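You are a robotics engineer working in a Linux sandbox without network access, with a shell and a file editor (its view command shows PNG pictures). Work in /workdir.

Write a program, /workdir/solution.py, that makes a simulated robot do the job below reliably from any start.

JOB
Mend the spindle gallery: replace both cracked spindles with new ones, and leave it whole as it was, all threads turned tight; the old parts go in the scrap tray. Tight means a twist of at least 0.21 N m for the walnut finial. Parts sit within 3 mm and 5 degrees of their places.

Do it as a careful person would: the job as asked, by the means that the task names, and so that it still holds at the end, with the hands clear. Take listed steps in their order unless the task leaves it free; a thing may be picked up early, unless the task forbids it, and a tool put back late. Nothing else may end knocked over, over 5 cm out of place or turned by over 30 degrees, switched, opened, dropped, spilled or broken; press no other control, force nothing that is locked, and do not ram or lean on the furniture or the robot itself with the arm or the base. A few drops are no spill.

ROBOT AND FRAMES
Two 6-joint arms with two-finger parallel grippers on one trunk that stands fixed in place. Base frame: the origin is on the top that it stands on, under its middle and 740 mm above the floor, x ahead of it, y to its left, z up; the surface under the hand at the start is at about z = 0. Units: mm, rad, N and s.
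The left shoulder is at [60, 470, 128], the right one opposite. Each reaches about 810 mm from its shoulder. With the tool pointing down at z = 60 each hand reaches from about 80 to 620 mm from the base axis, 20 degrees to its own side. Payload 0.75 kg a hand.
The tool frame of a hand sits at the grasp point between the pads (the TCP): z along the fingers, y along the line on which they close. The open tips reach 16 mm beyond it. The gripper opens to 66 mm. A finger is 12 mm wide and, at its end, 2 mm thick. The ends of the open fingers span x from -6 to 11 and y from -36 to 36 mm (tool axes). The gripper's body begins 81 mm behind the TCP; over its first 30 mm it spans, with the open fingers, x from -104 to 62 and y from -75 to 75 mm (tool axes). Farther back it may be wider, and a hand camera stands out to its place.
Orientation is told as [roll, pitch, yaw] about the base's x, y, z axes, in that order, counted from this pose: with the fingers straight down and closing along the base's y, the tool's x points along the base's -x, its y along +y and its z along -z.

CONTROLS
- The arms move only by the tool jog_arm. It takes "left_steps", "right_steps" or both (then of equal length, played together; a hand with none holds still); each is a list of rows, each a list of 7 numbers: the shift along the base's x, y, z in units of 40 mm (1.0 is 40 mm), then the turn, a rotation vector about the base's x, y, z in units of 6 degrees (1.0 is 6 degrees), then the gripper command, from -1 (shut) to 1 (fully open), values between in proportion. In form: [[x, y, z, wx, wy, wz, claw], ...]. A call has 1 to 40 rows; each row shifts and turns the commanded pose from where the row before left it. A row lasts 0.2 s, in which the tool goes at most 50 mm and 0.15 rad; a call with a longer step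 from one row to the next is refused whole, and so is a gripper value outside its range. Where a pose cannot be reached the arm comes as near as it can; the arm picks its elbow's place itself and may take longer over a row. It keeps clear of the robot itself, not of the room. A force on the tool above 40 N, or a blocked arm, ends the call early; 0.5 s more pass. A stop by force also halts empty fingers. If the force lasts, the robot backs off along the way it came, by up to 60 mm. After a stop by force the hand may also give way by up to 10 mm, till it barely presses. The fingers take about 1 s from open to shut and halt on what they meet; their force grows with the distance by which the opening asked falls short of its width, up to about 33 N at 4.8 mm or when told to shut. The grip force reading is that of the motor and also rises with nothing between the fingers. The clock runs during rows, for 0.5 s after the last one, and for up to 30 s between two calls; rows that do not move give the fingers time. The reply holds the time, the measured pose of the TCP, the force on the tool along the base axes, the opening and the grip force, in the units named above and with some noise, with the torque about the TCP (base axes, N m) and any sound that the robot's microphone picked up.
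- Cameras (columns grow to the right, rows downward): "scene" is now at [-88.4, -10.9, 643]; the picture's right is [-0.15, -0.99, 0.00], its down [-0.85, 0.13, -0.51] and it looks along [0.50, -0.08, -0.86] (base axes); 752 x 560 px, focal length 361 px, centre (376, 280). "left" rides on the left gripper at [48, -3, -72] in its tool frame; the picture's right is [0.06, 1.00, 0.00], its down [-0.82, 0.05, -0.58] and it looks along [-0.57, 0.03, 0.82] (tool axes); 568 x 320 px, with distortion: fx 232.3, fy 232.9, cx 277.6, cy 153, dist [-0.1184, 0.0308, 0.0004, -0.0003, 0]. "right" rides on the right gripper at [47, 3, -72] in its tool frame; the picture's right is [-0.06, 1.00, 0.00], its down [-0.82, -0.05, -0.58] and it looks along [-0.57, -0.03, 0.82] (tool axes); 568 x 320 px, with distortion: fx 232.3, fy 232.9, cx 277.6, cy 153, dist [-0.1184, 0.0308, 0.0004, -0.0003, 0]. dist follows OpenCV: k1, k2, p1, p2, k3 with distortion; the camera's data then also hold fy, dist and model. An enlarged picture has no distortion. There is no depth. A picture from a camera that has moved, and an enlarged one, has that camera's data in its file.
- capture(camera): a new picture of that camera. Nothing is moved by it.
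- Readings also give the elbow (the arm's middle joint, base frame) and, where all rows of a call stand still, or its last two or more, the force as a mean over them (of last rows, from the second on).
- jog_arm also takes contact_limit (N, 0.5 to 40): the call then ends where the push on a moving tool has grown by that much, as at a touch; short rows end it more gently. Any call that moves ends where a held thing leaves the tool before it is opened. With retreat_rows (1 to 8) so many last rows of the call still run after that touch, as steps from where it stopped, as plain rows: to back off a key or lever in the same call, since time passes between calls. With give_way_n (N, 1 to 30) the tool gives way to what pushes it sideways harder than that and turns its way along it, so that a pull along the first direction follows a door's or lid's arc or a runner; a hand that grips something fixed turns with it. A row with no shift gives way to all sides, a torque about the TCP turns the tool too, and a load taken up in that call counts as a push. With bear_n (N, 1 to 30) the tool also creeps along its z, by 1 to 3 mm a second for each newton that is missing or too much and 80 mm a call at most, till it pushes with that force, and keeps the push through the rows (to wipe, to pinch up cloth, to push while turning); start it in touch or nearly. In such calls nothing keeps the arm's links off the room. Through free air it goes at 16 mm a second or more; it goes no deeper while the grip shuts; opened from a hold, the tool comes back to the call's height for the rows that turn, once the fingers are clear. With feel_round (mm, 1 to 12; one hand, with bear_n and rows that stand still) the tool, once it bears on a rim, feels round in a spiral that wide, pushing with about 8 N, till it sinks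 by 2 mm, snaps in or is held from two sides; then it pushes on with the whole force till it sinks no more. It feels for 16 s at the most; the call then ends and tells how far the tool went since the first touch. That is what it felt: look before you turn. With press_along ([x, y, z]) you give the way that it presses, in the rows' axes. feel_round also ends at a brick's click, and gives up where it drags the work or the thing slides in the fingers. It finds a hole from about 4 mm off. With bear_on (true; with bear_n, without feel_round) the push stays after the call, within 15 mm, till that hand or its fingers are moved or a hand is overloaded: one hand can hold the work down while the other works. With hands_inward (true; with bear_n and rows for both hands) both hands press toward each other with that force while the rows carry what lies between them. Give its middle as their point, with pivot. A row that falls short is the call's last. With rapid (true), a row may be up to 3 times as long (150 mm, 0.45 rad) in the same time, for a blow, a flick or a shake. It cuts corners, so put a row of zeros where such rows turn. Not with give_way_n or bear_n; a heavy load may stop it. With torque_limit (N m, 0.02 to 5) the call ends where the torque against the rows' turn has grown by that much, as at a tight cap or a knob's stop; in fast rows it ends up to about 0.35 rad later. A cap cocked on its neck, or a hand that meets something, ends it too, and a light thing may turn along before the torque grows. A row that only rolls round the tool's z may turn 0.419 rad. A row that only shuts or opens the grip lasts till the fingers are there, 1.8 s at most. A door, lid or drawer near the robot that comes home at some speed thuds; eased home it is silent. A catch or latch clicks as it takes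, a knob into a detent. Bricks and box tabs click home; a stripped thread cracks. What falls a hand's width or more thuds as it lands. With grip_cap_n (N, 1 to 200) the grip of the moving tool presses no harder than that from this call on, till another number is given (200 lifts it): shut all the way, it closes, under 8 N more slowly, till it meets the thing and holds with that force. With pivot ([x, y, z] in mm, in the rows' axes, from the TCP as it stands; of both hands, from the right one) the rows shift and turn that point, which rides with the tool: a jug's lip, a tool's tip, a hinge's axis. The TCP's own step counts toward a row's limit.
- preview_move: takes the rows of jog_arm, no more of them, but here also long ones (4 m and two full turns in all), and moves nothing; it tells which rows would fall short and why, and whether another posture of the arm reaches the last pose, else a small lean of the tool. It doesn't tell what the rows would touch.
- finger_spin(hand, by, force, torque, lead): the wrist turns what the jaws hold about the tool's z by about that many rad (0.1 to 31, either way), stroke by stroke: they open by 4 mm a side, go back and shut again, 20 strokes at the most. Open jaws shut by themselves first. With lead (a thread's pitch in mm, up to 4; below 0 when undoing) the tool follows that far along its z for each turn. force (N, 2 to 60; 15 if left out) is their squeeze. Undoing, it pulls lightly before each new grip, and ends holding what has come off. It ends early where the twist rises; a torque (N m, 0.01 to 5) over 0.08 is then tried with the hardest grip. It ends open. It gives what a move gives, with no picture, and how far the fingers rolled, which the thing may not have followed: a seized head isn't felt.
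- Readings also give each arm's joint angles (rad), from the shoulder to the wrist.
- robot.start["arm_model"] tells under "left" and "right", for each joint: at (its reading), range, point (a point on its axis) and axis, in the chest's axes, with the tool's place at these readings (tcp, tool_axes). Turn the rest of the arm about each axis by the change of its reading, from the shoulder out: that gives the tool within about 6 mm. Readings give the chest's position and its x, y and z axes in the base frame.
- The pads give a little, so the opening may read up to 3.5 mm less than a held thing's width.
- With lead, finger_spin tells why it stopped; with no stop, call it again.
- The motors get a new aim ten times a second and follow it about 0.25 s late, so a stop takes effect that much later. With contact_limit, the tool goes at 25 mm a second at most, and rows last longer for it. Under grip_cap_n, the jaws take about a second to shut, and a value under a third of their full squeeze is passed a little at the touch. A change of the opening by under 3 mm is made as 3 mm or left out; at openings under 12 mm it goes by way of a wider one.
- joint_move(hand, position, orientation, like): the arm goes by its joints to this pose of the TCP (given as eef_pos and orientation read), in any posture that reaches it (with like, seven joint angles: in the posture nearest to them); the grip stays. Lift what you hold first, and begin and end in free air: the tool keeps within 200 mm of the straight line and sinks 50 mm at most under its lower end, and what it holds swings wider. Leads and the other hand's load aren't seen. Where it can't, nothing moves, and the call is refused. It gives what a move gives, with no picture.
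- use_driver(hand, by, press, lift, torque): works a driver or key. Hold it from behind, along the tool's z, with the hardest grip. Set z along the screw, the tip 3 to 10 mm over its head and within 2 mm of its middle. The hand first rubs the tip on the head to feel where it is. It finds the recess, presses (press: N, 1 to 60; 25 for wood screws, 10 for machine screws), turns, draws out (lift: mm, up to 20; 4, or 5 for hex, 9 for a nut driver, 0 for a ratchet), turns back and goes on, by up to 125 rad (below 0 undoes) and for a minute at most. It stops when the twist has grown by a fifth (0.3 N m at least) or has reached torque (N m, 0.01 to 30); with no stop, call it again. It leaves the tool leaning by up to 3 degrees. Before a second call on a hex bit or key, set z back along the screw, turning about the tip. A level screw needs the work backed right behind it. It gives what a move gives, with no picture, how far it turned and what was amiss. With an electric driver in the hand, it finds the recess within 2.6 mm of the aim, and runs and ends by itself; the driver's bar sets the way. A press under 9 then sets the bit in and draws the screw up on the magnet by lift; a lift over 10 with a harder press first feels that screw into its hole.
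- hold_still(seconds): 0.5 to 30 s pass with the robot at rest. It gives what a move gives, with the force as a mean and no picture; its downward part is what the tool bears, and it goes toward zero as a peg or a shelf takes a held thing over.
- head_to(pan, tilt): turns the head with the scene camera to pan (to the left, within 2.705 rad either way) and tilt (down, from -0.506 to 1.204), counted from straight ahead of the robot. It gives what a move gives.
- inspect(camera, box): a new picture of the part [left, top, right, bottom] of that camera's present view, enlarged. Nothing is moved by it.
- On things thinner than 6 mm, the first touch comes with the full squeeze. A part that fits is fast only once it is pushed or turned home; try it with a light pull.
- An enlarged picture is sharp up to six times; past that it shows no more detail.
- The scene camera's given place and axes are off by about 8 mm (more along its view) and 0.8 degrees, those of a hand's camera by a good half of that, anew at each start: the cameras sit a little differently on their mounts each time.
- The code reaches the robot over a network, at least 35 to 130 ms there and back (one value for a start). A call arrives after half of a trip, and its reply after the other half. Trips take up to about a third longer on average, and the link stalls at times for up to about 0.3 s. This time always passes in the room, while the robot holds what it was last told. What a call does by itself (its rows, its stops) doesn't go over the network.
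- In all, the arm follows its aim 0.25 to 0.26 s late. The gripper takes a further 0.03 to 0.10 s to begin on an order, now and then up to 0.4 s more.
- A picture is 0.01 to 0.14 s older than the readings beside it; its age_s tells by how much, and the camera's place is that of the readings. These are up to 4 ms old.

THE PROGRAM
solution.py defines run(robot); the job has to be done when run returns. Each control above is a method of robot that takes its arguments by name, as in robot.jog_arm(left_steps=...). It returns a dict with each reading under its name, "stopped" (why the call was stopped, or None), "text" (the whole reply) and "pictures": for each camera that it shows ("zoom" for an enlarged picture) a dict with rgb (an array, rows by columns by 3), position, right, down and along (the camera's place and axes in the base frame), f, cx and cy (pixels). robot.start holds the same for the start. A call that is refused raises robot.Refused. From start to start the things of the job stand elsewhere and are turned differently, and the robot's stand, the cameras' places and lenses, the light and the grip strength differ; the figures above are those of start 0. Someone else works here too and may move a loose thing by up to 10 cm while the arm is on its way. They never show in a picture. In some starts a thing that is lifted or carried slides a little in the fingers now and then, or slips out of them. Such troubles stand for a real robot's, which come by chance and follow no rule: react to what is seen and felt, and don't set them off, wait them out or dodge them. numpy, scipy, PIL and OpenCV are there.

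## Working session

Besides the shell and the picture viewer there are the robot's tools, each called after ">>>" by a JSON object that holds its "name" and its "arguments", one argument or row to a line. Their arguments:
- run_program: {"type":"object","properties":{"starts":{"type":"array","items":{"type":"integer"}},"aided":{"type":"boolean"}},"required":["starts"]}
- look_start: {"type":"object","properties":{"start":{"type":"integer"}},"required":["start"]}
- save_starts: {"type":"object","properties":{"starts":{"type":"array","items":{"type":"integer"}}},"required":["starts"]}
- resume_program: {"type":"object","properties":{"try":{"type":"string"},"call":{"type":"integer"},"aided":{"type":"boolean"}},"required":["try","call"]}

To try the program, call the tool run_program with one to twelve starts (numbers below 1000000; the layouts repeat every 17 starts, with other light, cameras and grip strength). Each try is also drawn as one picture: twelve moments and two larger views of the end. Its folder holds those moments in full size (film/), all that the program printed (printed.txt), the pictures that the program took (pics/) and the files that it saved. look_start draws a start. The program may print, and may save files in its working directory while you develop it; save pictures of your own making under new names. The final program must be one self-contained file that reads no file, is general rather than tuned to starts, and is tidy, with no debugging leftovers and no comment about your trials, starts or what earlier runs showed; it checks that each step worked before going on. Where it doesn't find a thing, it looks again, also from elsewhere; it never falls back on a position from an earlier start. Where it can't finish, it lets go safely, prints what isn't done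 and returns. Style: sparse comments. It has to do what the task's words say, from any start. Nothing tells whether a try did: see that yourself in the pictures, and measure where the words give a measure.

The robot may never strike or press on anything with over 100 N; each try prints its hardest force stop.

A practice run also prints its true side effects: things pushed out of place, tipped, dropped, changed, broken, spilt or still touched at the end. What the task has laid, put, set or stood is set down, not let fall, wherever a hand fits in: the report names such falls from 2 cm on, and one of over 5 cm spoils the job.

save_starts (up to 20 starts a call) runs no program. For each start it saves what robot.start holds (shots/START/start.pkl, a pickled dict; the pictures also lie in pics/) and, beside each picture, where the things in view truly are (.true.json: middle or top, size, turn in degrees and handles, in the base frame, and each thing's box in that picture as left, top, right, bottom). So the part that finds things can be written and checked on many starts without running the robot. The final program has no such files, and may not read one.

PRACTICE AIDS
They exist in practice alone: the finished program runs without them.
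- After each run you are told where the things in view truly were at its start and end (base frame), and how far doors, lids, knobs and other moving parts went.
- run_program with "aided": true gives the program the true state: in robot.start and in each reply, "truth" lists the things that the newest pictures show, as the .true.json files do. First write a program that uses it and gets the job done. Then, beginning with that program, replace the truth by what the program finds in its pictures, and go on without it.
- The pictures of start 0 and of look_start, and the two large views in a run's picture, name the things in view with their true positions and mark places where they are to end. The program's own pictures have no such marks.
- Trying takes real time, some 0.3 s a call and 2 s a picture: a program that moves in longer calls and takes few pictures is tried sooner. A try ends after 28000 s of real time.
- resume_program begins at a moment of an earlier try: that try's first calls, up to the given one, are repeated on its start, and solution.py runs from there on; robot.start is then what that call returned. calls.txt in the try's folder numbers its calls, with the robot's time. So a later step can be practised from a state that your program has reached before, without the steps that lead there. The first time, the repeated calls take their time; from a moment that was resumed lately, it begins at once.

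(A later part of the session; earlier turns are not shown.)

```bash
cd /workdir && wc -l src/*.py && cat src/a_geom.py src/a2_parts.py
```

```text
    78 src/a2_parts.py
   249 src/a_geom.py
   422 src/b_vision.py
   288 src/c_arm.py
   187 src/d2_seek.py
   223 src/d_find.py
   199 src/e_hand.py
   661 src/f_job.py
  2307 total
"""Mend the spindle gallery: swap both cracked spindles, refit the handrail, tighten the finial."""
import contextlib
import copy
import functools
import itertools

import cv2
import numpy as np
from scipy.spatial.distance import cdist
from scipy.spatial.transform import Rotation

DEG = np.pi / 180
UP = np.array([0.0, 0.0, 1.0])


class Trouble(Exception):
    """A step could not be done."""


class OutOfReach(Trouble):
    """A hand has no pose from which to do a step."""


# ---------------------------------------------------------------- poses

def turn(v):
    return cv2.Rodrigues(np.asarray(v, float))[0]


def rotvec(R):
    return Rotation.from_matrix(R).as_rotvec()


def pose(p=(0, 0, 0), R=None, yaw=0.0):
    T = np.eye(4)
    T[:3, :3] = turn(UP * yaw) if R is None else R
    T[:3, 3] = p
    return T


def inv(T):
    return pose(-T[:3, :3].T @ T[:3, 3], T[:3, :3].T)


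def apply(T, p):
    return np.asarray(p, float) @ T[:3, :3].T + T[:3, 3]


def shifted(T, d):
    return pose(T[:3, 3] + d, T[:3, :3])


def about(p, v):
    """The motion that turns by the rotation vector v about the point p."""
    return pose(p, turn(v)) @ pose(-np.asarray(p, float))


def yaw_of(T):
    return np.arctan2(T[1, 0], T[0, 0])


def tilt_of(T):
    return np.arccos(np.clip(T[2, 2], -1, 1))


def lean_of(T):
    """How far a tool's z is from pointing straight down."""
    return np.pi - tilt_of(T)


def wrap(a, period=2 * np.pi):
    return (a + period / 2) % period - period / 2


def unit(v):
    return v / (np.linalg.norm(v, axis=-1, keepdims=True) + 1e-12)


def heading(a):
    return np.array([np.cos(a), np.sin(a), 0.0])


def ramp(x, low, high):
    return np.clip((x - low) / (high - low), 0, 1)


def grid(*axes):
    return np.stack(np.meshgrid(*axes, indexing="ij"), -1).reshape(-1, len(axes))


def turns(first=0.0, step=15):
    """All yaws, the nearest to the first one first."""
    return [first + a * DEG for a in sorted(range(-180, 180, step), key=abs)]


def tool_yaw(T):
    return np.arctan2(-T[0, 1], T[1, 1])


def tool_pose(p, yaw, lean=0.0):
    """Fingers down; a positive lean swings the tips away from the camera's side."""
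    return pose(p, turn(UP * yaw) @ turn([0, -lean, 0]) @ np.diag([-1.0, 1, -1]))


# ---------------------------------------------------------------- shapes

class Box:
    def __init__(self, centre, size, foot_edges=True):
        self.c, self.h, self.foot_edges = np.array(centre, float), np.array(size, float) / 2, foot_edges

    def edges(self, eye, step):
        """Points, tangents and outward directions of the edges that face the eye."""
        out = []
        e = eye - self.c
        for k, i, j in ((0, 1, 2), (1, 0, 2), (2, 0, 1)):
            n = max(2, int(2 * self.h[k] / step))
            for si in (-1, 1):
                for sj in (-1, 1):
                    front = si * e[i] > self.h[i], sj * e[j] > self.h[j]
                    if not any(front) or (j == 2 and sj < 0 and not self.foot_edges):
                        continue
                    P, D, N = np.zeros((3, n, 3))
                    P[:, k] = ((np.arange(n) + 0.5) / n * 2 - 1) * (self.h[k] - 1)
                    P[:, i], P[:, j], D[:, k] = si * self.h[i], sj * self.h[j], 1
                    if not all(front):
                        N[:, i], N[:, j] = si, sj
                    out.append((P + self.c, D, N))
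        return out

    def hides(self, P, eye):
        d = eye - P
        d = np.where(np.abs(d) < 1e-9, 1e-9, d)
        a, b = (self.c - self.h + 0.1 - P) / d, (self.c + self.h - 0.1 - P) / d
        return np.maximum(np.minimum(a, b).max(1), 0) < np.minimum(np.maximum(a, b).min(1), 1)

    def distance(self, P):
        d = np.abs(P - self.c) - self.h
        return np.linalg.norm(np.maximum(d, 0), axis=-1) + np.minimum(d.max(-1), 0)

    def points(self):
        return self.c + self.h * grid(np.linspace(-1, 1, 21), (-1, 1), (-1, 1))


class Turned:
    """A solid of revolution about z; the profile is (radius, height), rising."""

    def __init__(self, profile, at=(0, 0, 0)):
        self.rz, self.c = np.array(profile, float), np.array(at, float)

    def edges(self, eye, step):
        e = eye - self.c
        rho, phi = np.hypot(e[0], e[1]), np.arctan2(e[1], e[0])
        rz = np.vstack([[0, self.rz[0, 1]], self.rz, [0, self.rz[-1, 1]]])
        seg = np.diff(rz, axis=0)
        nrm = unit(np.c_[seg[:, 1], -seg[:, 0]])
        out = []
        for k in range(1, len(seg)):
            r, z = rz[k]
            a, b = nrm[k - 1], nrm[k]
            th = np.linspace(0, 2 * np.pi, max(12, int(2 * np.pi * r / step * 1.5)), endpoint=False)
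            fa, fb = (m[0] * (rho * np.cos(th - phi) - r) + m[1] * (e[2] - z) > 0 for m in (a, b))
            convex = a[0] * b[1] - a[1] * b[0] > 0
            rim = (fa != fb) & convex
            keep = rim | (fa & fb & convex & (a @ b < 0.5))
            c, s, m = np.cos(th[keep]), np.sin(th[keep]), unit(a + b)
            out.append((np.c_[r * c, r * s, z + 0 * c] + self.c, np.c_[-s, c, 0 * c],
                        np.c_[m[0] * c, m[0] * s, m[1] + 0 * c] * rim[keep, None]))
            if k < len(seg) - 1 and b[0] * rho > 1e-6:
                cos = (b[0] * r - b[1] * (e[2] - z)) / (b[0] * rho)
                n = int(np.hypot(*seg[k]) / step * 1.5 + 0.5)
                if abs(cos) < 1 and n:
                    q = rz[k] + np.outer((np.arange(n) + 0.5) / n, seg[k])
                    for t in (phi + np.arccos(cos), phi - np.arccos(cos)):
                        M = np.array([heading(t), UP])
                        out.append((q @ M + self.c, np.tile(unit(seg[k]) @ M, (n, 1)), np.tile(b @ M, (n, 1))))
        return out

    def hides(self, P, eye):
        p, d = P - self.c, eye - P
        (z0, z1), big = self.rz[[0, -1], 1], self.rz[:, 0].max()
        a, b = (d[:, :2] ** 2).sum(1) + 1e-9, (p[:, :2] * d[:, :2]).sum(1)
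        disc = b * b - a * ((p[:, :2] ** 2).sum(1) - big ** 2)
        root = np.sqrt(np.maximum(disc, 0))
        dz = np.where(np.abs(d[:, 2]) < 1e-9, 1e-9, d[:, 2])
        ta, tb = (z0 + 0.1 - p[:, 2]) / dz, (z1 - 0.1 - p[:, 2]) / dz
        lo = np.maximum.reduce([(-b - root) / a, np.minimum(ta, tb), 0 * a])
        hi = np.minimum.reduce([(-b + root) / a, np.maximum(ta, tb), 0 * a + 1])
        hit = (disc > 0) & (lo < hi)
        t = lo[hit, None] + (hi - lo)[hit, None] * np.linspace(0, 1, 40)
        q = p[hit, None] + t[..., None] * d[hit, None]
        hit[hit] = (np.hypot(q[..., 0], q[..., 1]) < np.interp(q[..., 2], self.rz[:, 1], self.rz[:, 0]) - 0.2).any(1)
        return hit

    def distance(self, P):
        p = P - self.c
        z = np.clip(p[..., 2:] + [-25, -12, -5, 0, 5, 12, 25], self.rz[0, 1], self.rz[-1, 1])
        out = np.hypot(p[..., :1], p[..., 1:2]) - np.interp(z, self.rz[:, 1], self.rz[:, 0])
        return np.hypot(np.maximum(out, 0), p[..., 2:] - z).min(-1)

    def points(self):
        return self.c + [r * heading(a) + z * UP for r, z in self.rz for a in np.arange(8) * np.pi / 4]


class Mark:
    """Edges without a body."""

    def hides(self, P, eye):
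        return np.zeros(len(P), bool)

    def distance(self, P):
        return np.full(P.shape[:-1], np.inf)


class Bulk(Box):
    """A body to keep clear of, without edges."""

    hides = Mark.hides

    def edges(self, eye, step):
        return []


class Hole(Mark):
    """The mouth of a hole in a face that looks up (1) or down (-1)."""

    def __init__(self, radius, at, facing=1):
        self.r, self.c, self.facing = radius, np.array(at, float), facing

    def edges(self, eye, step):
        if (eye[2] - self.c[2]) * self.facing <= 0:
            return []
        th = np.linspace(0, 2 * np.pi, max(12, int(9 * self.r / step)), endpoint=False)
        c, s = np.cos(th), np.sin(th)
        return [(np.c_[c, s, 0 * c] * self.r + self.c, np.c_[-s, c, 0 * c], np.zeros((len(c), 3)))]


class Wire(Mark):
    """A line of corners that is always in sight."""

    def __init__(self, corners):
        self.corners = np.array(corners, float)
        self.c = self.corners.mean(0)

    def edges(self, eye, step):
        out = []
        for a, b in zip(self.corners, self.corners[1:]):
            n = max(1, int(2 * np.linalg.norm(b - a) / step))
            out.append((a + np.outer((np.arange(n) + 0.5) / n, b - a), np.tile(unit(b - a), (n, 1)), np.zeros((n, 3))))
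        return out


# ---------------------------------------------------------------- the parts (mm)

SLOTS = (-126.0, -84.0, -42.0, 42.0, 84.0, 126.0)
BASE_TOP, RAIL_SEAT, RAIL_TOP, STUD_TOP, HOLDER_TOP = 30.0, 126.0, 144.0, 154.0, 22.0
TENON, SPINDLE_LENGTH = 10.0, 116.0
HOLDER_SLOTS = [(x, y) for x in (-69.0, -23.0, 23.0, 69.0) for y in (-25.0, 25.0)]

BASE = [Box((0, 0, 19), (300, 44, 22), False), Box((-112, 0, 4), (28, 96, 8), False),
        Box((112, 0, 4), (28, 96, 8), False), Box((0, 0, 78), (21, 21, 96), False),
        Turned([(4, RAIL_SEAT), (4, STUD_TOP - 2), (3, STUD_TOP)])] + [Hole(5.5, (x, 0, BASE_TOP)) for x in SLOTS]
RAIL = [Box((0, 0, 9), (300, 32, 18)), Hole(4.5, (0, 0, 18)), Hole(4.5, (0, 0, 0), -1)]
RAIL += [Hole(5.5, (x, 0, 0), -1) for x in SLOTS]
HALF_SPINDLE = [(3.6, 0), (5, 1.6), (5, 10), (9, 10.01), (9, 19), (6.5, 22.5), (8.2, 26), (6.6, 30.5), (9.5, 48)]
SPINDLE = [Turned(HALF_SPINDLE + [(r, SPINDLE_LENGTH - z) for r, z in HALF_SPINDLE[::-1]])]
FINIAL = [Turned([(12, 0), (12, 3.5), (16.5, 8.5), (16.5, 22.5), (12.3, 30), (5, 33.5)])]
HOLDER = [Box((0, 0, 11), (184, 96, 22), False)] + [Hole(5.5, (x, y, HOLDER_TOP)) for x, y in HOLDER_SLOTS]
TRAY = [Wire([(x, -85, 30), (x, 85, 30)]) for x in (-65, 65)] + [Wire([(-55, y, 30), (55, y, 30)]) for y in (-95, 95)]
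TRAY += [Bulk((x, 0, 15), (5, 190, 30)) for x in (-62.5, 62.5)] + [Bulk((0, y, 15), (130, 5, 30)) for y in (-92.5, 92.5)]
LEAFLET_FACE = [(-210, -91, 0), (210, -91, 0), (210, 57, 265), (-210, 57, 265)]
LEAFLET = [Wire(LEAFLET_FACE + LEAFLET_FACE[:1])]
LEAFLET += [Bulk((0, 2.5 + 7.4 * k, 13.25 * (k + 1)), (420, 187 - 14.8 * k, 26.5 * (k + 1))) for k in range(10)]
STAND = [Turned([(58, 0), (58, 50), (36, 80)]), Turned([(36, 0), (36, 660)])]
STAND += [Turned([(r, 0), (r, top)], (60, y, 0)) for y in (-470, 470) for r, top in ((135, 15), (90, 170))]


def rectangle(length, width, z):
    return [(-length / 2, -width / 2, z), (length / 2, -width / 2, z), (length / 2, width / 2, z), (-length / 2, width / 2, z)]


def surface(part):
    """Points on a part, in its own frame."""
    return part.shapes[0].points()


def middle(part):
    return UP * {"handrail": 9.0, "spindle": 58.0, "finial": 16.5}[part.name]


def rolled(part, angle):
    """A part's own frame, rolled about the x axis through its middle."""
    return about(middle(part), [angle, 0, 0])


def on_bench(part, T):
    """T shifted so that the part's middle lies over the origin and its lowest point at z = 0."""
    return shifted(T, -apply(T, middle(part)) * [1, 1, 0] - UP * apply(T, surface(part))[:, 2].min())


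def radius(thing):
    """A sphere of this size about the thing's origin holds it."""
    return {"spindle": 120, "finial": 40, "leaflet": 360}.get(thing.name, 180)


def finger_corners(width, side, length=25.0):
    """Outline of a fingertip as its own hand's camera sees it, in the tool frame."""
    y = width / 2 - 0.05
    return np.array([(8.05 + 0.2 * length, y + 1.55 + 0.457 * length, 16 - length), (8.05, y + 1.55, 16), (8.05, y, 16),
                     (-2.05, y, 16), (-2.05 - 0.358 * length, y + 0.1 * length, 16 - length)]) * [1, side, 1]


def frustum(near, far, count):
    """Points that fill the space between two rectangles, each given as x0, x1, y0, y1, z."""
    a, b, c = grid(*(np.linspace(0, 1, n) for n in count)).T
    x0, x1, y0, y1, z = (np.outer(1 - c, near) + np.outer(c, far)).T
    return np.c_[x0 + a * (x1 - x0), y0 + b * (y1 - y0), z]


@functools.lru_cache(None)
def hand_parts(width):
    """Point clouds in the tool frame: two fingertips, their roots, the body, the camera and the wrist."""
    y = width / 2
    tip, knuckle, root = (-6, 9, y, y + 2, 16), (-16, 16, y, y + 20, -22), (-34, 28, y, y + 42, -81)
    parts = [frustum(a, b, (4, 2, 6)) * [1, s, 1] for a, b in ((tip, knuckle), (knuckle, root)) for s in (1, -1)]
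    return parts + [frustum((-104, 62, -75, 75, -81), (-104, 62, -75, 75, -130), (9, 8, 2)),
                    frustum((35, 70, -24, 24, -58), (35, 85, -24, 24, -110), (3, 3, 2)),
                    frustum((-45, 45, -45, 45, -130), (-45, 45, -45, 45, -240), (3, 3, 4))]
```

```bash
cd /workdir && cat src/b_vision.py
```

```text
# ---------------------------------------------------------------- pictures

class Node:
    """A frame that may ride on another one and may carry shapes."""

    def __init__(self, name, T=None, shapes=(), parent=None, colour="oak"):
        self.name, self.shapes, self.parent, self.colour = name, list(shapes), parent, colour
        self.T = np.eye(4) if T is None else T

    @property
    def world(self):
        return self.T if self.parent is None else self.parent.world @ self.T

    @property
    def at(self):
        return self.world[:3, 3].copy()

    def chain(self):
        return [self] + (self.parent.chain() if self.parent else [])

    def attach(self, parent, world=None):
        world = self.world if world is None else world
        self.parent, self.T = parent, world if parent is None else inv(parent.world) @ world

    def basis(self):
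        """The small motion, in base axes, that each of the node's six parameters makes."""
        return np.eye(6) if self.parent is None else np.kron(np.eye(2), self.parent.world[:3, :3])

    def nudge(self, d):
        self.T = pose(self.T[:3, 3] + d[:3], turn(d[3:]) @ self.T[:3, :3])

    def distance(self, P):
        local = apply(inv(self.world), P)
        return np.min([shape.distance(local) for shape in self.shapes], axis=0)


def spread(shift, tilt=0.0, yaw=0.0, height=None):
    """Covariance of a node's pose: mm and degrees."""
    s = np.array([shift, shift, shift if height is None else height, tilt * DEG, tilt * DEG, yaw * DEG])
    return np.diag(s ** 2)


def flat(shift, yaw=0.0):
    return spread(shift, 0, yaw, 0)


def hinged(cov, offset):
    """This covariance for a node whose origin lies that far from the point it turns about."""
    lever = np.eye(6)
    lever[:3, 3:] = np.cross(np.eye(3), offset).T
    return lever @ cov @ lever.T


def in_fingers(part, shift, tilt, twist=0.0):
    """Covariance of a held part that may shift, and turn about the grasp point."""
    return hinged(np.diag(np.r_[shift, 0.5, shift, np.array([0.3 + 0.2 * tilt, tilt, twist]) * DEG] ** 2), part.T[:3, 3])


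class Belief:
    """The joint covariance of all nodes whose pose is uncertain."""

    def __init__(self):
        self.nodes, self.cov = [], np.zeros((0, 0))

    def block(self, node):
        i = 6 * self.nodes.index(node)
        return slice(i, i + 6)

    def loosen(self, node, cov):
        if node not in self.nodes:
            self.nodes, self.cov = self.nodes + [node], np.pad(self.cov, (0, 6))
        self.cov[self.block(node), self.block(node)] += cov

    def fix(self, node):
        if node in self.nodes:
            self.cov = np.delete(np.delete(self.cov, self.block(node), 0), self.block(node), 1)
            self.nodes = [n for n in self.nodes if n is not node]

    def reset(self, node, cov):
        self.fix(node)
        self.loosen(node, cov)

    def save(self):
        return self.nodes, self.cov.copy(), [dict(vars(n)) for n in self.nodes]

    def restore(self, saved):
        self.nodes, self.cov = saved[0], saved[1].copy()
        for node, state in zip(self.nodes, saved[2]):
            vars(node).update(state)
            node.nudge(np.zeros(6))


def camera_pose(pic):
    axes = np.array([pic["right"], pic["down"], pic["along"]]).T
    return pose(pic["position"], Rotation.from_matrix(axes).as_matrix())


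class View:
    """A picture, with the node of the camera that took it."""

    def __init__(self, pic, camera):
        self.camera, self.rgb = camera, np.asarray(pic["rgb"])
        self.f = np.array([pic["f"], pic.get("fy", pic["f"])])
        self.c = np.array([pic["cx"], pic["cy"]]) - 0.5
        self.dist = np.array(pic.get("dist", np.zeros(5)), float)
        self.size = np.array(self.rgb.shape[1::-1])
        self.smooth = cv2.GaussianBlur(self.rgb.astype(np.float32), (0, 0), 0.7)
        r, g, b = cv2.split(self.smooth)
        self.grey = (r + g + b) / 3
        self.planes = np.dstack([self.grey, 1.2 * (r - b), 1.5 * (r - g)])
        self.blind = np.zeros(self.grey.shape, bool)
        self._relief = {}

    def pixel(self, Q):
        """Pixels of points given in the camera's axes."""
        xy = Q[..., :2] / np.maximum(Q[..., 2:], 1.0)
        if self.dist.any():
            k1, k2, p1, p2, k3 = self.dist
            x, y = xy[..., 0], xy[..., 1]
            r2 = np.minimum(x * x + y * y, 4.0)
            k = 1 + r2 * (k1 + r2 * (k2 + r2 * k3))
            xy = np.stack([x * k + 2 * p1 * x * y + p2 * (r2 + 2 * x * x),
                           y * k + p1 * (r2 + 2 * y * y) + 2 * p2 * x * y], -1)
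        return xy * self.f + self.c

    def project(self, P):
        return self.pixel(apply(inv(self.camera.world), P))

    def on_plane(self, uv, z):
        K = np.array([[self.f[0], 0, self.c[0]], [0, self.f[1], self.c[1]], [0, 0, 1]])
        xy = cv2.undistortPoints(np.array(uv, float).reshape(-1, 1, 2), K, self.dist)[:, 0]
        C = self.camera.world
        d = np.c_[xy, np.ones(len(xy))] @ C[:3, :3].T
        return C[:3, 3] + d * ((z - C[2, 3]) / d[:, 2:])

    def sees(self, uv, margin=2):
        ok = ((uv >= margin) & (uv <= self.size - 1 - margin)).all(-1)
        u, v = np.moveaxis(np.clip(uv, 0, self.size - 1).round().astype(int), -1, 0)
        return ok & ~self.blind[v, u]

    def cover(self, polygon, margin=3):
        """Mark a polygon of pixels as hidden by the robot."""
        mask = np.zeros(self.blind.shape, np.uint8)
        cv2.fillPoly(mask, [np.clip(polygon, -2e4, 2e4).round().astype(np.int32)], 1)
        self.blind |= cv2.dilate(mask, np.ones((2 * margin + 1,) * 2, np.uint8)) > 0

    def cover_hull(self, P):
        Q = apply(inv(self.camera.world), P)
        if (Q[:, 2] > 30).sum() > 2:
            self.cover(cv2.convexHull(self.pixel(Q[Q[:, 2] > 30]).astype(np.float32))[:, 0])

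    def without(self, things):
        """The same view, blind to the edges of these things."""
        outline, mask = Outline(self, things, spacing=2.0), np.zeros(self.blind.shape, np.uint8)
        for u, v in self.project(outline.placed(outline.P)).round().astype(int):
            cv2.circle(mask, (int(u), int(v)), 2, 1, -1)
        view = copy.copy(self)
        view.blind, view._relief = self.blind | (mask > 0), {}
        return view

    @staticmethod
    def read(img, uv):
        line = uv.reshape(-1, 2).astype(np.float32)
        maps = np.pad(line, ((0, -len(line) % 512 or 512), (0, 0))).reshape(-1, 512, 2)
        out = cv2.remap(img, maps, None, cv2.INTER_LINEAR, borderMode=cv2.BORDER_REPLICATE)
        return out.reshape(-1, *img.shape[2:])[:len(line)].reshape(uv.shape[:-1] + img.shape[2:])

    def tint(self, name):
        """How well each pixel has a colour, 0 to 1, judged against the grey bench top."""
        uv = self.project(grid(np.arange(80, 480, 10.0), np.arange(-380, 380, 10.0), [0.0]))
        top = self.read(self.smooth, uv[self.sees(uv)]) + 4
        top = top[(np.ptp(top, axis=1) < 0.3 * top.max(1, initial=0)) & (top.min(1, initial=255) > 50)]
        r, g, b = cv2.split(np.log((self.smooth + 4) / (np.median(top, 0) if len(top) > 20 else 130)).astype(np.float32))
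        red = ramp(r - 2 * g + b, 0.3, 0.5)
        wood = ramp(np.maximum(r - b, 1.8 * (g - b)), 0.18, 0.35) * (1 - red) * ramp(r, -1.6, -1.2)
        glare, plain = ramp(self.smooth[..., :2].min(2), 243, 251), (1 - wood) * (1 - red)
        return {"red": red, "oak": np.maximum(wood, 0.6 * glare), "walnut": wood * ramp(r - 2 * g + b, -0.06, 0.03),
                "weathered": (ramp(r - b, 0.06, 0.14) - ramp(r - b, 0.42, 0.56)) * (1 - red),
                "pale": ramp(g, -0.3, 0.15) * plain, "grey": ramp(g, -0.9, -0.6) * plain}[name]

    def changed(self, earlier):
        """Which pixels differ from those of an earlier view from the same place, whatever the exposure."""
        d = cv2.GaussianBlur(np.log((self.smooth + 10) / (earlier.smooth + 10)), (0, 0), 1.0)
        d = np.abs(d - np.median(d[self.grey > 50], 0)).max(2)
        return cv2.dilate(((d > 0.1) | earlier.blind).astype(np.float32), np.ones((3, 3)))

    def relief(self, blur):
        """Edge strength, 0 to 1, for eight edge directions, spread over blur pixels."""
        if blur not in self._relief:
            scale = 1 / (cv2.GaussianBlur(self.grey, (0, 0), 2) + 25)[..., None]
            gx, gy = (cv2.Sobel(self.planes, cv2.CV_32F, *o, scale=0.125) * scale for o in ((1, 0), (0, 1)))
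            xx, xy, yy = (gx * gx).sum(2), (gx * gy).sum(2), (gy * gy).sum(2)
            size, angle = np.sqrt(xx + yy), 0.5 * np.arctan2(2 * xy, xx - yy)
            size = size ** 2 / (size ** 2 + 0.08 ** 2) * ~self.blind
            disc = cv2.getStructuringElement(cv2.MORPH_ELLIPSE, (2 * int(blur / 2) + 1,) * 2)
            self._relief[blur] = np.array([
                cv2.GaussianBlur(cv2.dilate((size * np.cos(angle - k * np.pi / 8) ** 12).astype(np.float32), disc),
                                 (0, 0), 0.6 * blur) for k in range(8)])
        return self._relief[blur]


def hidden(P, eye, things):
    out = np.zeros(len(P), bool)
    for thing in things:
        back = inv(thing.world)
        local, e = apply(back, P), apply(back, eye)
        for shape in thing.shapes:
            out |= shape.hides(local, e)
    return out


class Outline:
    """The visible edge points of some things in one view."""

    def __init__(self, view, things, blockers=(), spacing=5.0):
        self.view, self.things = view, things
        eye = view.camera.at
        parts = [(np.zeros((0, 3)),) * 3 + (np.zeros(0, int),)]
        for k, thing in enumerate(things):
            e = apply(inv(thing.world), eye)
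            for shape in thing.shapes:
                step = np.clip(spacing * np.linalg.norm(e - shape.c) / view.f[0], 1.0, 12)
                parts += [(P, D, N, np.full(len(P), k)) for P, D, N in shape.edges(e, step)]
        self.P, self.D, self.N, self.owner = (np.concatenate(a) for a in zip(*parts))
        W = self.placed(self.P)
        self.keep(view.sees(view.project(W)) & (apply(inv(view.camera.world), W)[:, 2] > 20))
        self.keep(~hidden(self.placed(self.P), eye, list(things) + [b for b in blockers if b not in things]))
        uv = view.project(self.placed(self.P))
        along = view.project(self.placed(self.P + 0.1 * self.D)) - uv
        self.normal = unit(along)[:, ::-1] * [1, -1]
        out = ((view.project(self.placed(self.P + 0.1 * self.N)) - uv) * self.normal).sum(1)
        self.normal[out < 0] *= -1

    def keep(self, mask):
        self.P, self.D, self.N, self.owner = self.P[mask], self.D[mask], self.N[mask], self.owner[mask]

    def placed(self, P):
        W = np.zeros_like(P)
        for k, thing in enumerate(self.things):
            W[self.owner == k] = apply(thing.world, P[self.owner == k])
        return W

    def jacobian(self, free):
        """Change of each point's pixel place with the six small motions of each free node."""
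        W = self.placed(self.P)
        uv = self.view.project(W)
        G = np.stack([(self.view.project(W + 0.01 * e) - uv) / 0.01 for e in np.eye(3)], -1)
        J = np.zeros((len(W), 2, 6 * len(free)))
        for i, node in enumerate(free):
            sign = np.array([node in t.chain() for t in self.things], float)[self.owner]
            sign = sign - (node in self.view.camera.chain())
            if sign.any():
                motion = np.concatenate([G, np.cross((W - node.at)[:, None], G)], 2)
                J[..., 6 * i:6 * i + 6] = motion @ node.basis() * sign[:, None, None]
        return uv, J

    def search(self, uv, reach):
        """Offset along the normal to the likeliest edge, and how clear that edge is."""
        if not len(uv):
            return np.zeros(0), np.zeros(0)
        s = np.arange(-np.ceil(2 * reach + 3), np.ceil(2 * reach + 3) + 0.1, 0.5)
        line = uv[:, None] + s[:, None] * self.normal[:, None]
        side = self.normal[:, None, ::-1] * [1, -1]
        prof = sum(View.read(self.view.planes, line + k * side) for k in (-1.5, 0, 1.5)) / 3
        level = cv2.blur(np.ascontiguousarray(prof[..., 0]), (13, 1))[:, 1:-1] + 25
        raw = np.linalg.norm(prof[:, 2:] - prof[:, :-2], axis=2)
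        g = raw / level * self.view.sees(line[:, 1:-1], 1)
        peak = (raw[:, 1:-1] > raw[:, :-2]) & (raw[:, 1:-1] >= raw[:, 2:])
        clear = g[:, 1:-1] ** 2 / (g[:, 1:-1] ** 2 + 0.06 ** 2) * peak
        k = (clear * np.exp(-0.5 * (s[2:-2] / (reach + 0.5)) ** 2)).argmax(1)
        n = np.arange(len(uv))
        a, b, c = raw[n, k], raw[n, k + 1], raw[n, k + 2]
        return s[k + 2] + 0.25 * np.clip((a - c) / np.minimum(a - 2 * b + c, -1e-6), -1, 1), clear[n, k]


class Fit:
    """Updates the belief so that the things' edges lie on the pictures' edges."""

    def __init__(self, belief, views, things, blockers=(), coarse=True):
        self.views, self.things, self.blockers, self.free = views, things, blockers, belief.nodes
        scale = np.sqrt(np.diag(belief.cov)) + 1e-9
        w, v = np.linalg.eigh(belief.cov / np.outer(scale, scale))
        self.root = scale[:, None] * (v * np.sqrt(np.maximum(w, 0)))[:, w > 1e-9]
        self.z = np.zeros(self.root.shape[1])
        if coarse:
            self.seek()
        belief.cov = self.root @ np.linalg.inv(self.refine()) @ self.root.T
        self.surprise = float(np.linalg.norm(self.z))

    def outlines(self, spacing):
        return [Outline(v, self.things, self.blockers, spacing) for v in self.views]

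    def step(self, dz):
        self.z = self.z + dz
        for node, d in zip(self.free, (self.root @ dz).reshape(-1, 6)):
            node.nudge(d)

    def seek(self):
        """Random search over those few directions of the belief that move the edges most."""
        rng = np.random.default_rng(0)
        axes = None
        for _ in range(7):
            lines = [(o,) + o.jacobian(self.free) for o in self.outlines(9.0) if len(o.P)]
            if not lines:
                return
            if axes is None:
                A = np.concatenate([J.reshape(-1, J.shape[2]) for _, _, J in lines]) @ self.root
                w, v = np.linalg.eigh(A.T @ A / len(A))
                axes = v[:, w >= min(0.1, w[-1])]
                cov = 1.2 * np.eye(axes.shape[1])
            Z = rng.multivariate_normal(np.zeros(len(cov)), cov, 700, method="eigh")
            score, count, widest = 0.0, 0, 0.0
            for o, uv, J in lines:
                moves = np.einsum("pij,sj->spi", J @ (self.root @ axes), Z, optimize=True)
                width = np.sqrt(np.quantile(((moves * o.normal).sum(2) ** 2).mean(0), 0.65))
                widest = max(widest, width)
                maps = o.view.relief(2 ** int(np.clip(np.log2(0.4 * width + 1e-6) + 0.5, 0, 4)))
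                k = np.round(np.arctan2(o.normal[:, 1], o.normal[:, 0]) * 8 / np.pi).astype(int) % 8
                q = uv + moves
                u, v = np.moveaxis(np.clip(q, 0, o.view.size - 1).round().astype(int), -1, 0)
                score, count = score + np.where(o.view.sees(q), maps[k, v, u], 0.15).sum(1), count + len(uv)
            if widest < 1.5:
                return
            best = Z[np.argsort(0.002 * ((Z + self.z @ axes) ** 2).sum(1) - score / count)[:35]]
            self.step(axes @ best[:12].mean(0))
            cov = 0.85 * np.atleast_2d(np.cov(best.T)) + 0.1 * cov

    def refine(self):
        for reach in (4.0, 2.5, 1.5, 1.0):
            lines = self.outlines(5.0)
            for _ in range(2):
                rows = []
                for o in lines:
                    uv, J = o.jacobian(self.free)
                    rows.append(((J * o.normal[..., None]).sum(1) @ self.root, *o.search(uv, reach), o.owner, o.D))
                A, r, clear, self.owner, self.tangents = (np.concatenate(a) for a in zip(*rows))
                dz = 0 * self.z
                for _ in range(4):
                    w = clear / (1 + ((r - A @ dz) / (0.6 * reach)) ** 2) ** 2 / 1.5 ** 2
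                    H = (A.T * w) @ A + np.eye(len(dz))
                    dz = np.linalg.solve(H, (A.T * w) @ r - self.z)
                self.step(dz)
        per_mm = np.concatenate([o.view.f[0] / np.linalg.norm(o.placed(o.P) - o.view.camera.at, axis=1) for o in lines])
        self.hits = (np.abs(r - A @ dz) < np.maximum(1.2, 0.55 * per_mm)) & (clear > 0.2)
        return H

    def support(self, *things):
        """Number of the things' edge points that were found, and their share of those expected."""
        mine = np.isin(self.owner, [self.things.index(t) for t in things or self.things])
        return int(self.hits[mine].sum()), float(self.hits[mine].sum() / max(1, mine.sum()))

    def agrees(self, *things, least=0.5):
        """Whether the pictures show as much of these things as they should."""
        hits = self.hits[np.isin(self.owner, [self.things.index(t) for t in things])]
        return hits.sum() + 5 >= least * len(hits)


def sweep(view, patch, tint, places, count=6):
    """The likeliest poses for a tinted four-cornered patch. Each place is a yaw, with centres and their slopes."""
    patch, grey, maps = np.array(patch, float), view.tint("grey"), view.relief(4)
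    ring = (patch + 30 * np.sign(patch)) * [1, 1, 0]
    ring = np.linspace(ring, np.roll(ring, 1, 0), 4, endpoint=False).reshape(-1, 3)
    a, b = grid(np.linspace(0.1, 0.9, 5), np.linspace(0.2, 0.8, 3)).T
    inner = patch[0] + np.outer(a, patch[1] - patch[0]) + np.outer(b, patch[3] - patch[0])
    broad, found = cv2.blur(tint, (7, 7)), []

    def pixels(P):
        return view.project(c[:, None] + apply(pose(yaw=yaw), P) + slope[:, None, None] * P[:, :1] * UP)

    for yaw, c, slope in places:
        uv = view.project(c + UP * patch[:, 2].mean())
        keep = view.sees(uv) & (view.read(broad, uv) > 0.25)
        c, slope = c[keep], slope[keep]
        inside = view.read(tint, pixels(inner)).mean(1)
        c, slope, inside = c[inside > 0.45], slope[inside > 0.45], inside[inside > 0.45]
        corners = pixels(patch)
        side = np.roll(corners, -1, 1) - corners
        q = corners[:, :, None] + side[:, :, None] * np.linspace(0.08, 0.92, 7)[:, None]
        k = np.round(np.arctan2(side[..., 0], -side[..., 1]) * 8 / np.pi).astype(int)[..., None] % 8
        u, v = np.moveaxis(np.clip(q, 0, view.size - 1).round().astype(int), -1, 0)
        edges = np.where(view.sees(q), maps[k, v, u], 0.25).mean(2)
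        bare = view.read(grey, pixels(ring)).mean(1) + c[:, 2] / 30
        score = np.sqrt(inside) * (edges + 0.1).prod(1) ** 0.25 * (1 + ramp(bare, 0.2, 0.6))
        found += [(score[i], c[i], yaw, slope[i]) for i in np.argsort(-score)[:12]]
    best, top = [], max([f[0] for f in found], default=0)
    for score, c, yaw, slope in sorted(found, key=lambda f: -f[0]):
        if score > 0.7 * top and all(np.linalg.norm(c - T[:3, 3]) > 20 or abs(wrap(yaw - yaw_of(T))) > 0.3 for T in best):
            best.append(pose(c, turn(UP * yaw) @ turn([0, -np.arctan(slope), 0])))
    return best[:count]


# ---------------------------------------------------------------- maps of the bench top

CELL, CORNER = 4.0, np.array([-100.0, -600.0])


def height_map(things):
    heights = np.zeros((300, 200), np.float32)
    bodies = [apply(t.world, shape.points()) for t in things for shape in t.shapes if not isinstance(shape, Mark)]
    for P in sorted(bodies, key=lambda P: P[:, 2].max()):
        cells = ((P[:, :2] - CORNER) / CELL).round().astype(np.int32)
        cv2.fillConvexPoly(heights, cv2.convexHull(cells), P[:, 2].max())
    return heights


def room_map(things, level):
    """The distance to the nearest thing that stands higher than this level."""
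    return CELL * cv2.distanceTransform((height_map(things) < level).astype(np.uint8), cv2.DIST_L2, 5)


def on_map(values, P):
    return View.read(values, (P[..., :2] - CORNER) / CELL)


def resting(heights, centres, yaw, length):
    """Where, and at what slope, a rod comes to rest over each of these centres."""
    along, slopes = np.linspace(-0.47, 0.47, 19) * length, np.array(sorted(np.arange(-6, 7) / 10, key=abs))
    ground = on_map(heights, centres[:, None] + np.outer(along, heading(yaw)))
    z = np.array([(ground - slope * along).max(1) for slope in slopes])
    return centres + np.outer(z.min(0), UP), slopes[z.argmin(0)]
```

```bash
cd /workdir && cat src/c_arm.py
```

```text
# ---------------------------------------------------------------- arms

JOINTS = [0, 1, 3, 4, 5, 6]
OPEN_WIDTH, WRIST_REACH, INWARD_LIMIT, BACKWARD_LIMIT = 66.0, 594.0, 1.342, 0.4
STIFFNESS = np.array([100, 95, 250, 45, 45, 10.0])


class Hand(Node):
    """The true tool frame. Its parameters are the errors of the joint readings."""

    def __init__(self, arm):
        super().__init__(arm.side + " hand")
        self.arm, self.error = arm, np.zeros(6)

    def basis(self):
        return self.arm.forward(self.arm.q + self.error, True)[1]

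    def nudge(self, d):
        self.error = self.error + d
        self.T = self.arm.forward(self.arm.q + self.error)


class Arm:
    """One arm. Its poses are true ones: the readings, plus joint errors that the cameras measure.

    Each joint trails its command by a sag, plus or minus a friction band according to the way it moves.
    """

    def __init__(self, robot, side, belief):
        self.robot, self.side, self.belief = robot, side, belief
        start = robot.start
        model, chest = start["arm_model"][side], np.array(start["chest position"], float)
        self.q0, self.limits = np.array(model["at"])[JOINTS], np.array(model["range"])[JOINTS]
        self.limits[0, 1] = min(self.limits[0, 1], INWARD_LIMIT)
        self.points, self.axes = np.array(model["point"])[JOINTS] + chest, unit(np.array(model["axis"])[JOINTS])
        self.tool0 = pose(model["tcp"] + chest, Rotation.from_matrix(np.array(model["tool_axes"]).T).as_matrix())
        self.shoulder, self.spin = self.points[1], np.sign(self.axes[5] @ self.tool0[:3, 2])
        self.bias, self.friction = np.zeros(6), np.ones(6)
        self.doubt = np.tile(np.diag([0.005, 0.2]) ** 2, (6, 1, 1))
        self.claw, self.load = 1.0, 0.0
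        self.hand, self.q = Hand(self), self.q0
        belief.loosen(self.hand, np.diag(np.array([1.0, 1.2, 1.5, 2.0, 2.0, 2.0]) * DEG) ** 2)
        self.take(start)
        self.command, self.adrift = self.aim(self.q), True
        self.lens = inv(self.read) @ camera_pose(start["pictures"][side])
        self.camera = Node(side + " camera", self.lens.copy(), parent=self.hand)
        belief.loosen(self.camera, spread(5, 0.45, 0.45))

    @property
    def error(self):
        return self.hand.error

    @property
    def twist(self):
        """The wrist's angle about the tool's z."""
        return self.spin * self.q[5]

    def forward(self, q, jacobian=False, links=6):
        T, axes, points = np.eye(4), [], []
        for a, p, d in zip(self.axes[:links], self.points, q - self.q0):
            axes.append(T[:3, :3] @ a)
            points.append(apply(T, p))
            R = turn(a * d)
            T = T @ pose(p - R @ p, R)
        T = T @ self.tool0 if links == 6 else T
        if jacobian:
            return T, np.vstack([np.cross(axes, T[:3, 3] - points).T, np.transpose(axes)])
        return T

    def seed(self, T):
        """Joint angles near this pose, with the elbow up and the wrist unflipped."""
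        d = T[:3, 3] - 200 * T[:3, 2] - self.shoulder
        azimuth = np.arctan2(d[1], d[0])
        x, y, z = T[:3, 2] @ turn(UP * azimuth)
        q = np.array([azimuth * self.axes[0, 2], 0.3, 1.2, 0, np.arctan2(-z, x), 0])
        F = self.forward(q, True)
        q[5] = F[1][3:, 5] @ rotvec(T[:3, :3] @ F[0][:3, :3].T)
        return q

    def inverse(self, T, q=None):
        q = self.seed(T) if q is None else q
        for _ in range(40):
            F, J = self.forward(q, True)
            e = np.r_[T[:3, 3] - F[:3, 3], 200 * rotvec(T[:3, :3] @ F[:3, :3].T)]
            if np.abs(e).max() < 0.005:
                break
            J[3:] *= 200
            d = np.linalg.solve(J.T @ J + 4 * np.eye(6), J.T @ e)
            q = q + d * min(1, 0.4 / np.abs(d).max())
        return q

    def stretch(self, T):
        return np.linalg.norm(T[:3, 3] - 200 * T[:3, 2] - self.shoulder)

    def solve(self, T):
        """The joint readings for this pose, or None if it is out of reach."""
        if self.stretch(T) > WRIST_REACH:
            return None
        q = self.inverse(T)
        if np.linalg.norm(self.forward(q)[:3, 3] - T[:3, 3]) > 1:
            return None
        q = q - self.error
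        q[5] = wrap(q[5])
        return q if self.margin(q) > 0.015 else None

    def spare(self, T):
        """By about how many mm a pose is within reach."""
        q = self.solve(T)
        return 0.0 if q is None else min(2 * (WRIST_REACH - self.stretch(T)), 400 * (self.margin(q) - 0.015))

    def margin(self, q):
        """How far the nearest joint is from a limit or from an awkward posture."""
        return min((q - self.limits[:, 0]).min(), (self.limits[:, 1] - q).min(), q[1] + 0.95, q[2] - 0.15, q[4] - 0.15)

    def azimuth(self, p):
        return np.arctan2(p[1] - self.shoulder[1], p[0] - self.shoulder[0])

    def parts(self, q=None, width=None):
        """Point clouds of the hand's parts, the forearm and the upper arm."""
        q = (self.q if q is None else q) + self.error
        T = self.forward(q)
        elbow = self.forward(q, links=2)
        ends = [apply(T, [0, 0, -200]), apply(elbow, self.points[2]), self.shoulder + 0.0]
        ends[2] = 0.4 * ends[1] + 0.6 * ends[2]
        ball = 45 * np.vstack([np.eye(3), -np.eye(3)])
        links = [(np.linspace(a, b, 7)[:, None] + ball).reshape(-1, 3) for a, b in zip(ends, ends[1:])]
        return [apply(T, P) for P in hand_parts(round(self.width if width is None else width))] + links

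    def take(self, reply):
        s = self.side
        R = Rotation.from_euler("xyz", reply[s + "_orientation"]).as_matrix() @ np.diag([-1.0, 1, -1])
        self.read = pose(reply[s + "_eef_pos"], R)
        q = self.inverse(self.read, np.array(reply[s + "_joint angles"])[JOINTS])
        moved = np.abs(q - self.q)
        self.belief.loosen(self.hand, np.diag(0.003 ** 2 * (moved + moved[1:3].sum()) + 0.0005 ** 2))
        self.q, self.width = q, reply[s + "_width"]
        self.force = np.array(reply.get(s + "_mean force", reply[s + "_force"]))
        self.torque = np.array(reply[s + "_torque"])
        self.hand.T = self.forward(self.q + self.error)

    def lag(self, q):
        """Each joint's sag under gravity and its friction band, in rad, and the Jacobian."""
        T, J = self.forward(q, True)
        hand = np.cross(J[3:].T, 200 * T[:3, 2])[:, 2] / 100
        wrist = J[2] / 100 - hand
        camera = np.cross(J[3:].T, T[:3, 0])[:, 2]
        sag = [0, 5.4, 1.5, 0, 0, 0] * wrist + [0, 1.8, 0.3, 3, 1.8, 0] * hand + [0, 2.5, -2, -2, -2, 0] * camera
        band = np.array([1.7, 5.8 + 3.0 * abs(wrist[1] + 0.35 * hand[1]), 4.3, 1.8, 4.5, 1.2])
        return sag * 1e-3, band * 1e-3, J

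    def aim(self, q, way=0.0, push=(0, 0, 0)):
        """The command under which the joints, moving that way, read q while the hand pushes with that force."""
        sag, band, J = self.lag(q)
        return self.forward(q + sag + way * band * self.friction + self.bias + J[:3].T @ (push + UP * self.load) / 1000 / STIFFNESS)

    def anchor(self):
        """Make the command exactly known again, in free air."""
        if self.adrift:
            self.command = self.aim(self.q)
            angles = Rotation.from_matrix(self.command[:3, :3] @ np.diag([-1.0, 1, -1])).as_euler("xyz")
            try:
                self.take(self.robot.joint_move(hand=self.side, position=self.command[:3, 3].tolist(),
                                                orientation=angles.tolist(), like=np.insert(self.q, 2, 0).tolist()))
                self.adrift = False
            except self.robot.Refused:
                pass

    def rows_to(self, T):
        d, w = T[:3, 3] - self.command[:3, 3], rotvec(T[:3, :3] @ self.command[:3, :3].T)
        n = int(max(1, np.ceil(np.linalg.norm(d) / 48), np.ceil(np.linalg.norm(w) / 0.145)))
        self.command = T
        return [[*(d / n / 40), *(w / n / (6 * DEG)), self.claw]] * n

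    def still(self, count):
        return [[0] * 6 + [self.claw]] * count

    def jog(self, rows, **options):
        """Gives the reason for a stop, or None."""
        for i in range(0, len(rows), 40):
            reply = self.robot.jog_arm(**{self.side + "_steps": rows[i:i + 40]}, **options)
            self.take(reply)
            stopped = reply["stopped"] or ("out of reach" if "out of reach" in reply["text"] else None)
            if stopped:
                self.command, self.adrift = self.aim(self.q), True
            if self.load and self.claw == -1 and self.width < 3:
                raise Trouble(f"the {self.side} hand has lost its load")
            if stopped:
                break
        return stopped

    def play(self, path, push=(0, 0, 0), learn=True, **options):
        """Run through these joint readings, leading each joint by its friction; then let the friction go slack."""
        rows, last, way, before = [], self.q, np.zeros(6), self.q
        for q in path:
            going = (np.sign(q - last) == way) | (np.abs(q - last) > 0.0012)
            way, last = np.where(going, np.sign(q - last), way), np.where(going, q, last)
            rows += self.rows_to(self.aim(last, way, push))
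        rows += self.still(3)
        rows += self.rows_to(self.aim(last, 0.0, push))
        stopped = self.jog(rows + self.still(1), **options)
        self.doubt += np.diag([0.0007, 0.01]) ** 2 + np.diag([0.003, 0.02]) ** 2 * np.abs(self.q - before).sum()
        if learn and not stopped:
            self.learn(last, way)
        return stopped

    def learn(self, q, way):
        """Correct each joint's offset and friction by how far it ended from q, moving that way."""
        band = self.lag(q)[1]
        for j in np.flatnonzero(way):
            h = np.array([1.0, way[j] * band[j]])
            gain = self.doubt[j] @ h / (h @ self.doubt[j] @ h + 0.002 ** 2)
            bias, friction = np.array([self.bias[j], self.friction[j]]) + gain * (q[j] - self.q[j])
            self.bias[j], self.friction[j] = np.clip(bias, -0.03, 0.03), np.clip(friction, 0.4, 2.0)
            self.doubt[j] -= np.outer(gain, h @ self.doubt[j])

    def line(self, A, B, q, step, last_step):
        """Joint readings along a straight line, slowing down at its end."""
        d = B[:3, 3] - A[:3, 3]
        w = rotvec(B[:3, :3] @ A[:3, :3].T)
        length = max(np.linalg.norm(d), 300 * np.linalg.norm(w), 1e-6)
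        left, size = [0.0], min(step, last_step)
        while left[-1] + 1.3 * size < length:
            left.append(left[-1] + size)
            size = min(step, size * 1.7)
        path = []
        for s in 1 - np.array(left[::-1]) / length:
            q = self.inverse(pose(A[:3, 3] + s * d, turn(s * w) @ A[:3, :3]), q + self.error) - self.error
            path.append(q)
        return path

    def move(self, *goals, step=12.0, **options):
        path, A = [self.q], self.hand.T
        for B in goals:
            path += self.line(A, B, path[-1], step, 2.0 if B is goals[-1] else step / 2)
            A = B
        return self.play(path[1:], **options)

    def swing(self, *goals, **options):
        """Through these joint readings on straight lines in joint space."""
        path = [self.q]
        for q in goals:
            a = path[-1]
            n = max(1, int(np.ceil((np.abs(q - a) / [0.07, 0.07, 0.1, 0.11, 0.11, 0.12]).max())))
            s = np.arange(1, n + 1) / n if q is not goals[-1] else np.r_[np.arange(1, n) / n, 1 - 0.45 / n, 1 - 0.15 / n, 1]
            path += [a + k * (q - a) for k in s]
        return self.play(path[1:], **options)

    def home(self, T, tolerance=0.7, step=6.0):
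        """Go to T, and correct by the readings till the hand is that near."""
        for _ in range(6):
            miss = self.hand.at - T[:3, 3]
            if np.hypot(*miss[:2]) < tolerance and abs(miss[2]) < 1.5 * tolerance + 0.3 and \
                    np.linalg.norm(rotvec(self.hand.T[:3, :3] @ T[:3, :3].T)) < 0.008 * tolerance + 0.002:
                break
            stopped = self.move(T, step=step)
            if stopped:
                raise Trouble(f"the {self.side} hand was stopped: {stopped}")

    def touch_down(self, depth):
        """Sink in short steps till something bears the hand. Tells whether that was within this depth."""
        start = self.hand.T
        while start[2, 3] - self.hand.at[2] < depth:
            z = self.hand.at[2]
            if self.move(shifted(start, UP * (z - start[2, 3] - 4)), step=1.5, learn=False) or z - self.hand.at[2] < 0.9:
                return True
        return False

    def press(self, force):
        """Bear down with this force where the hand stands, through the joints' own softness."""
        goal, start = self.aim(self.q, 0.0, -UP * force), self.command
        d, w = goal[:3, 3] - start[:3, 3], rotvec(goal[:3, :3] @ start[:3, :3].T)
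        rows = [self.rows_to(pose(start[:3, 3] + k * d, turn(k * w) @ start[:3, :3]))[0] for k in np.arange(1, 6) / 5]
        return self.jog(rows + self.still(1))

    def roll(self, angle, step=0.14, **options):
        """Turn about the tool's z."""
        n = int(np.ceil(abs(angle) / step))
        z = self.command[:3, 2]
        self.command = self.command @ pose(yaw=angle)
        return self.jog([[0, 0, 0, *(z * angle / n / (6 * DEG)), self.claw]] * n + self.still(2), **options)

    def grip(self, width, **options):
        """Ask for this opening; 0 shuts."""
        self.claw = float(np.clip(2 * width / OPEN_WIDTH - 1, -1, 1))
        self.jog(self.still(2), **options)
        return self.width
```

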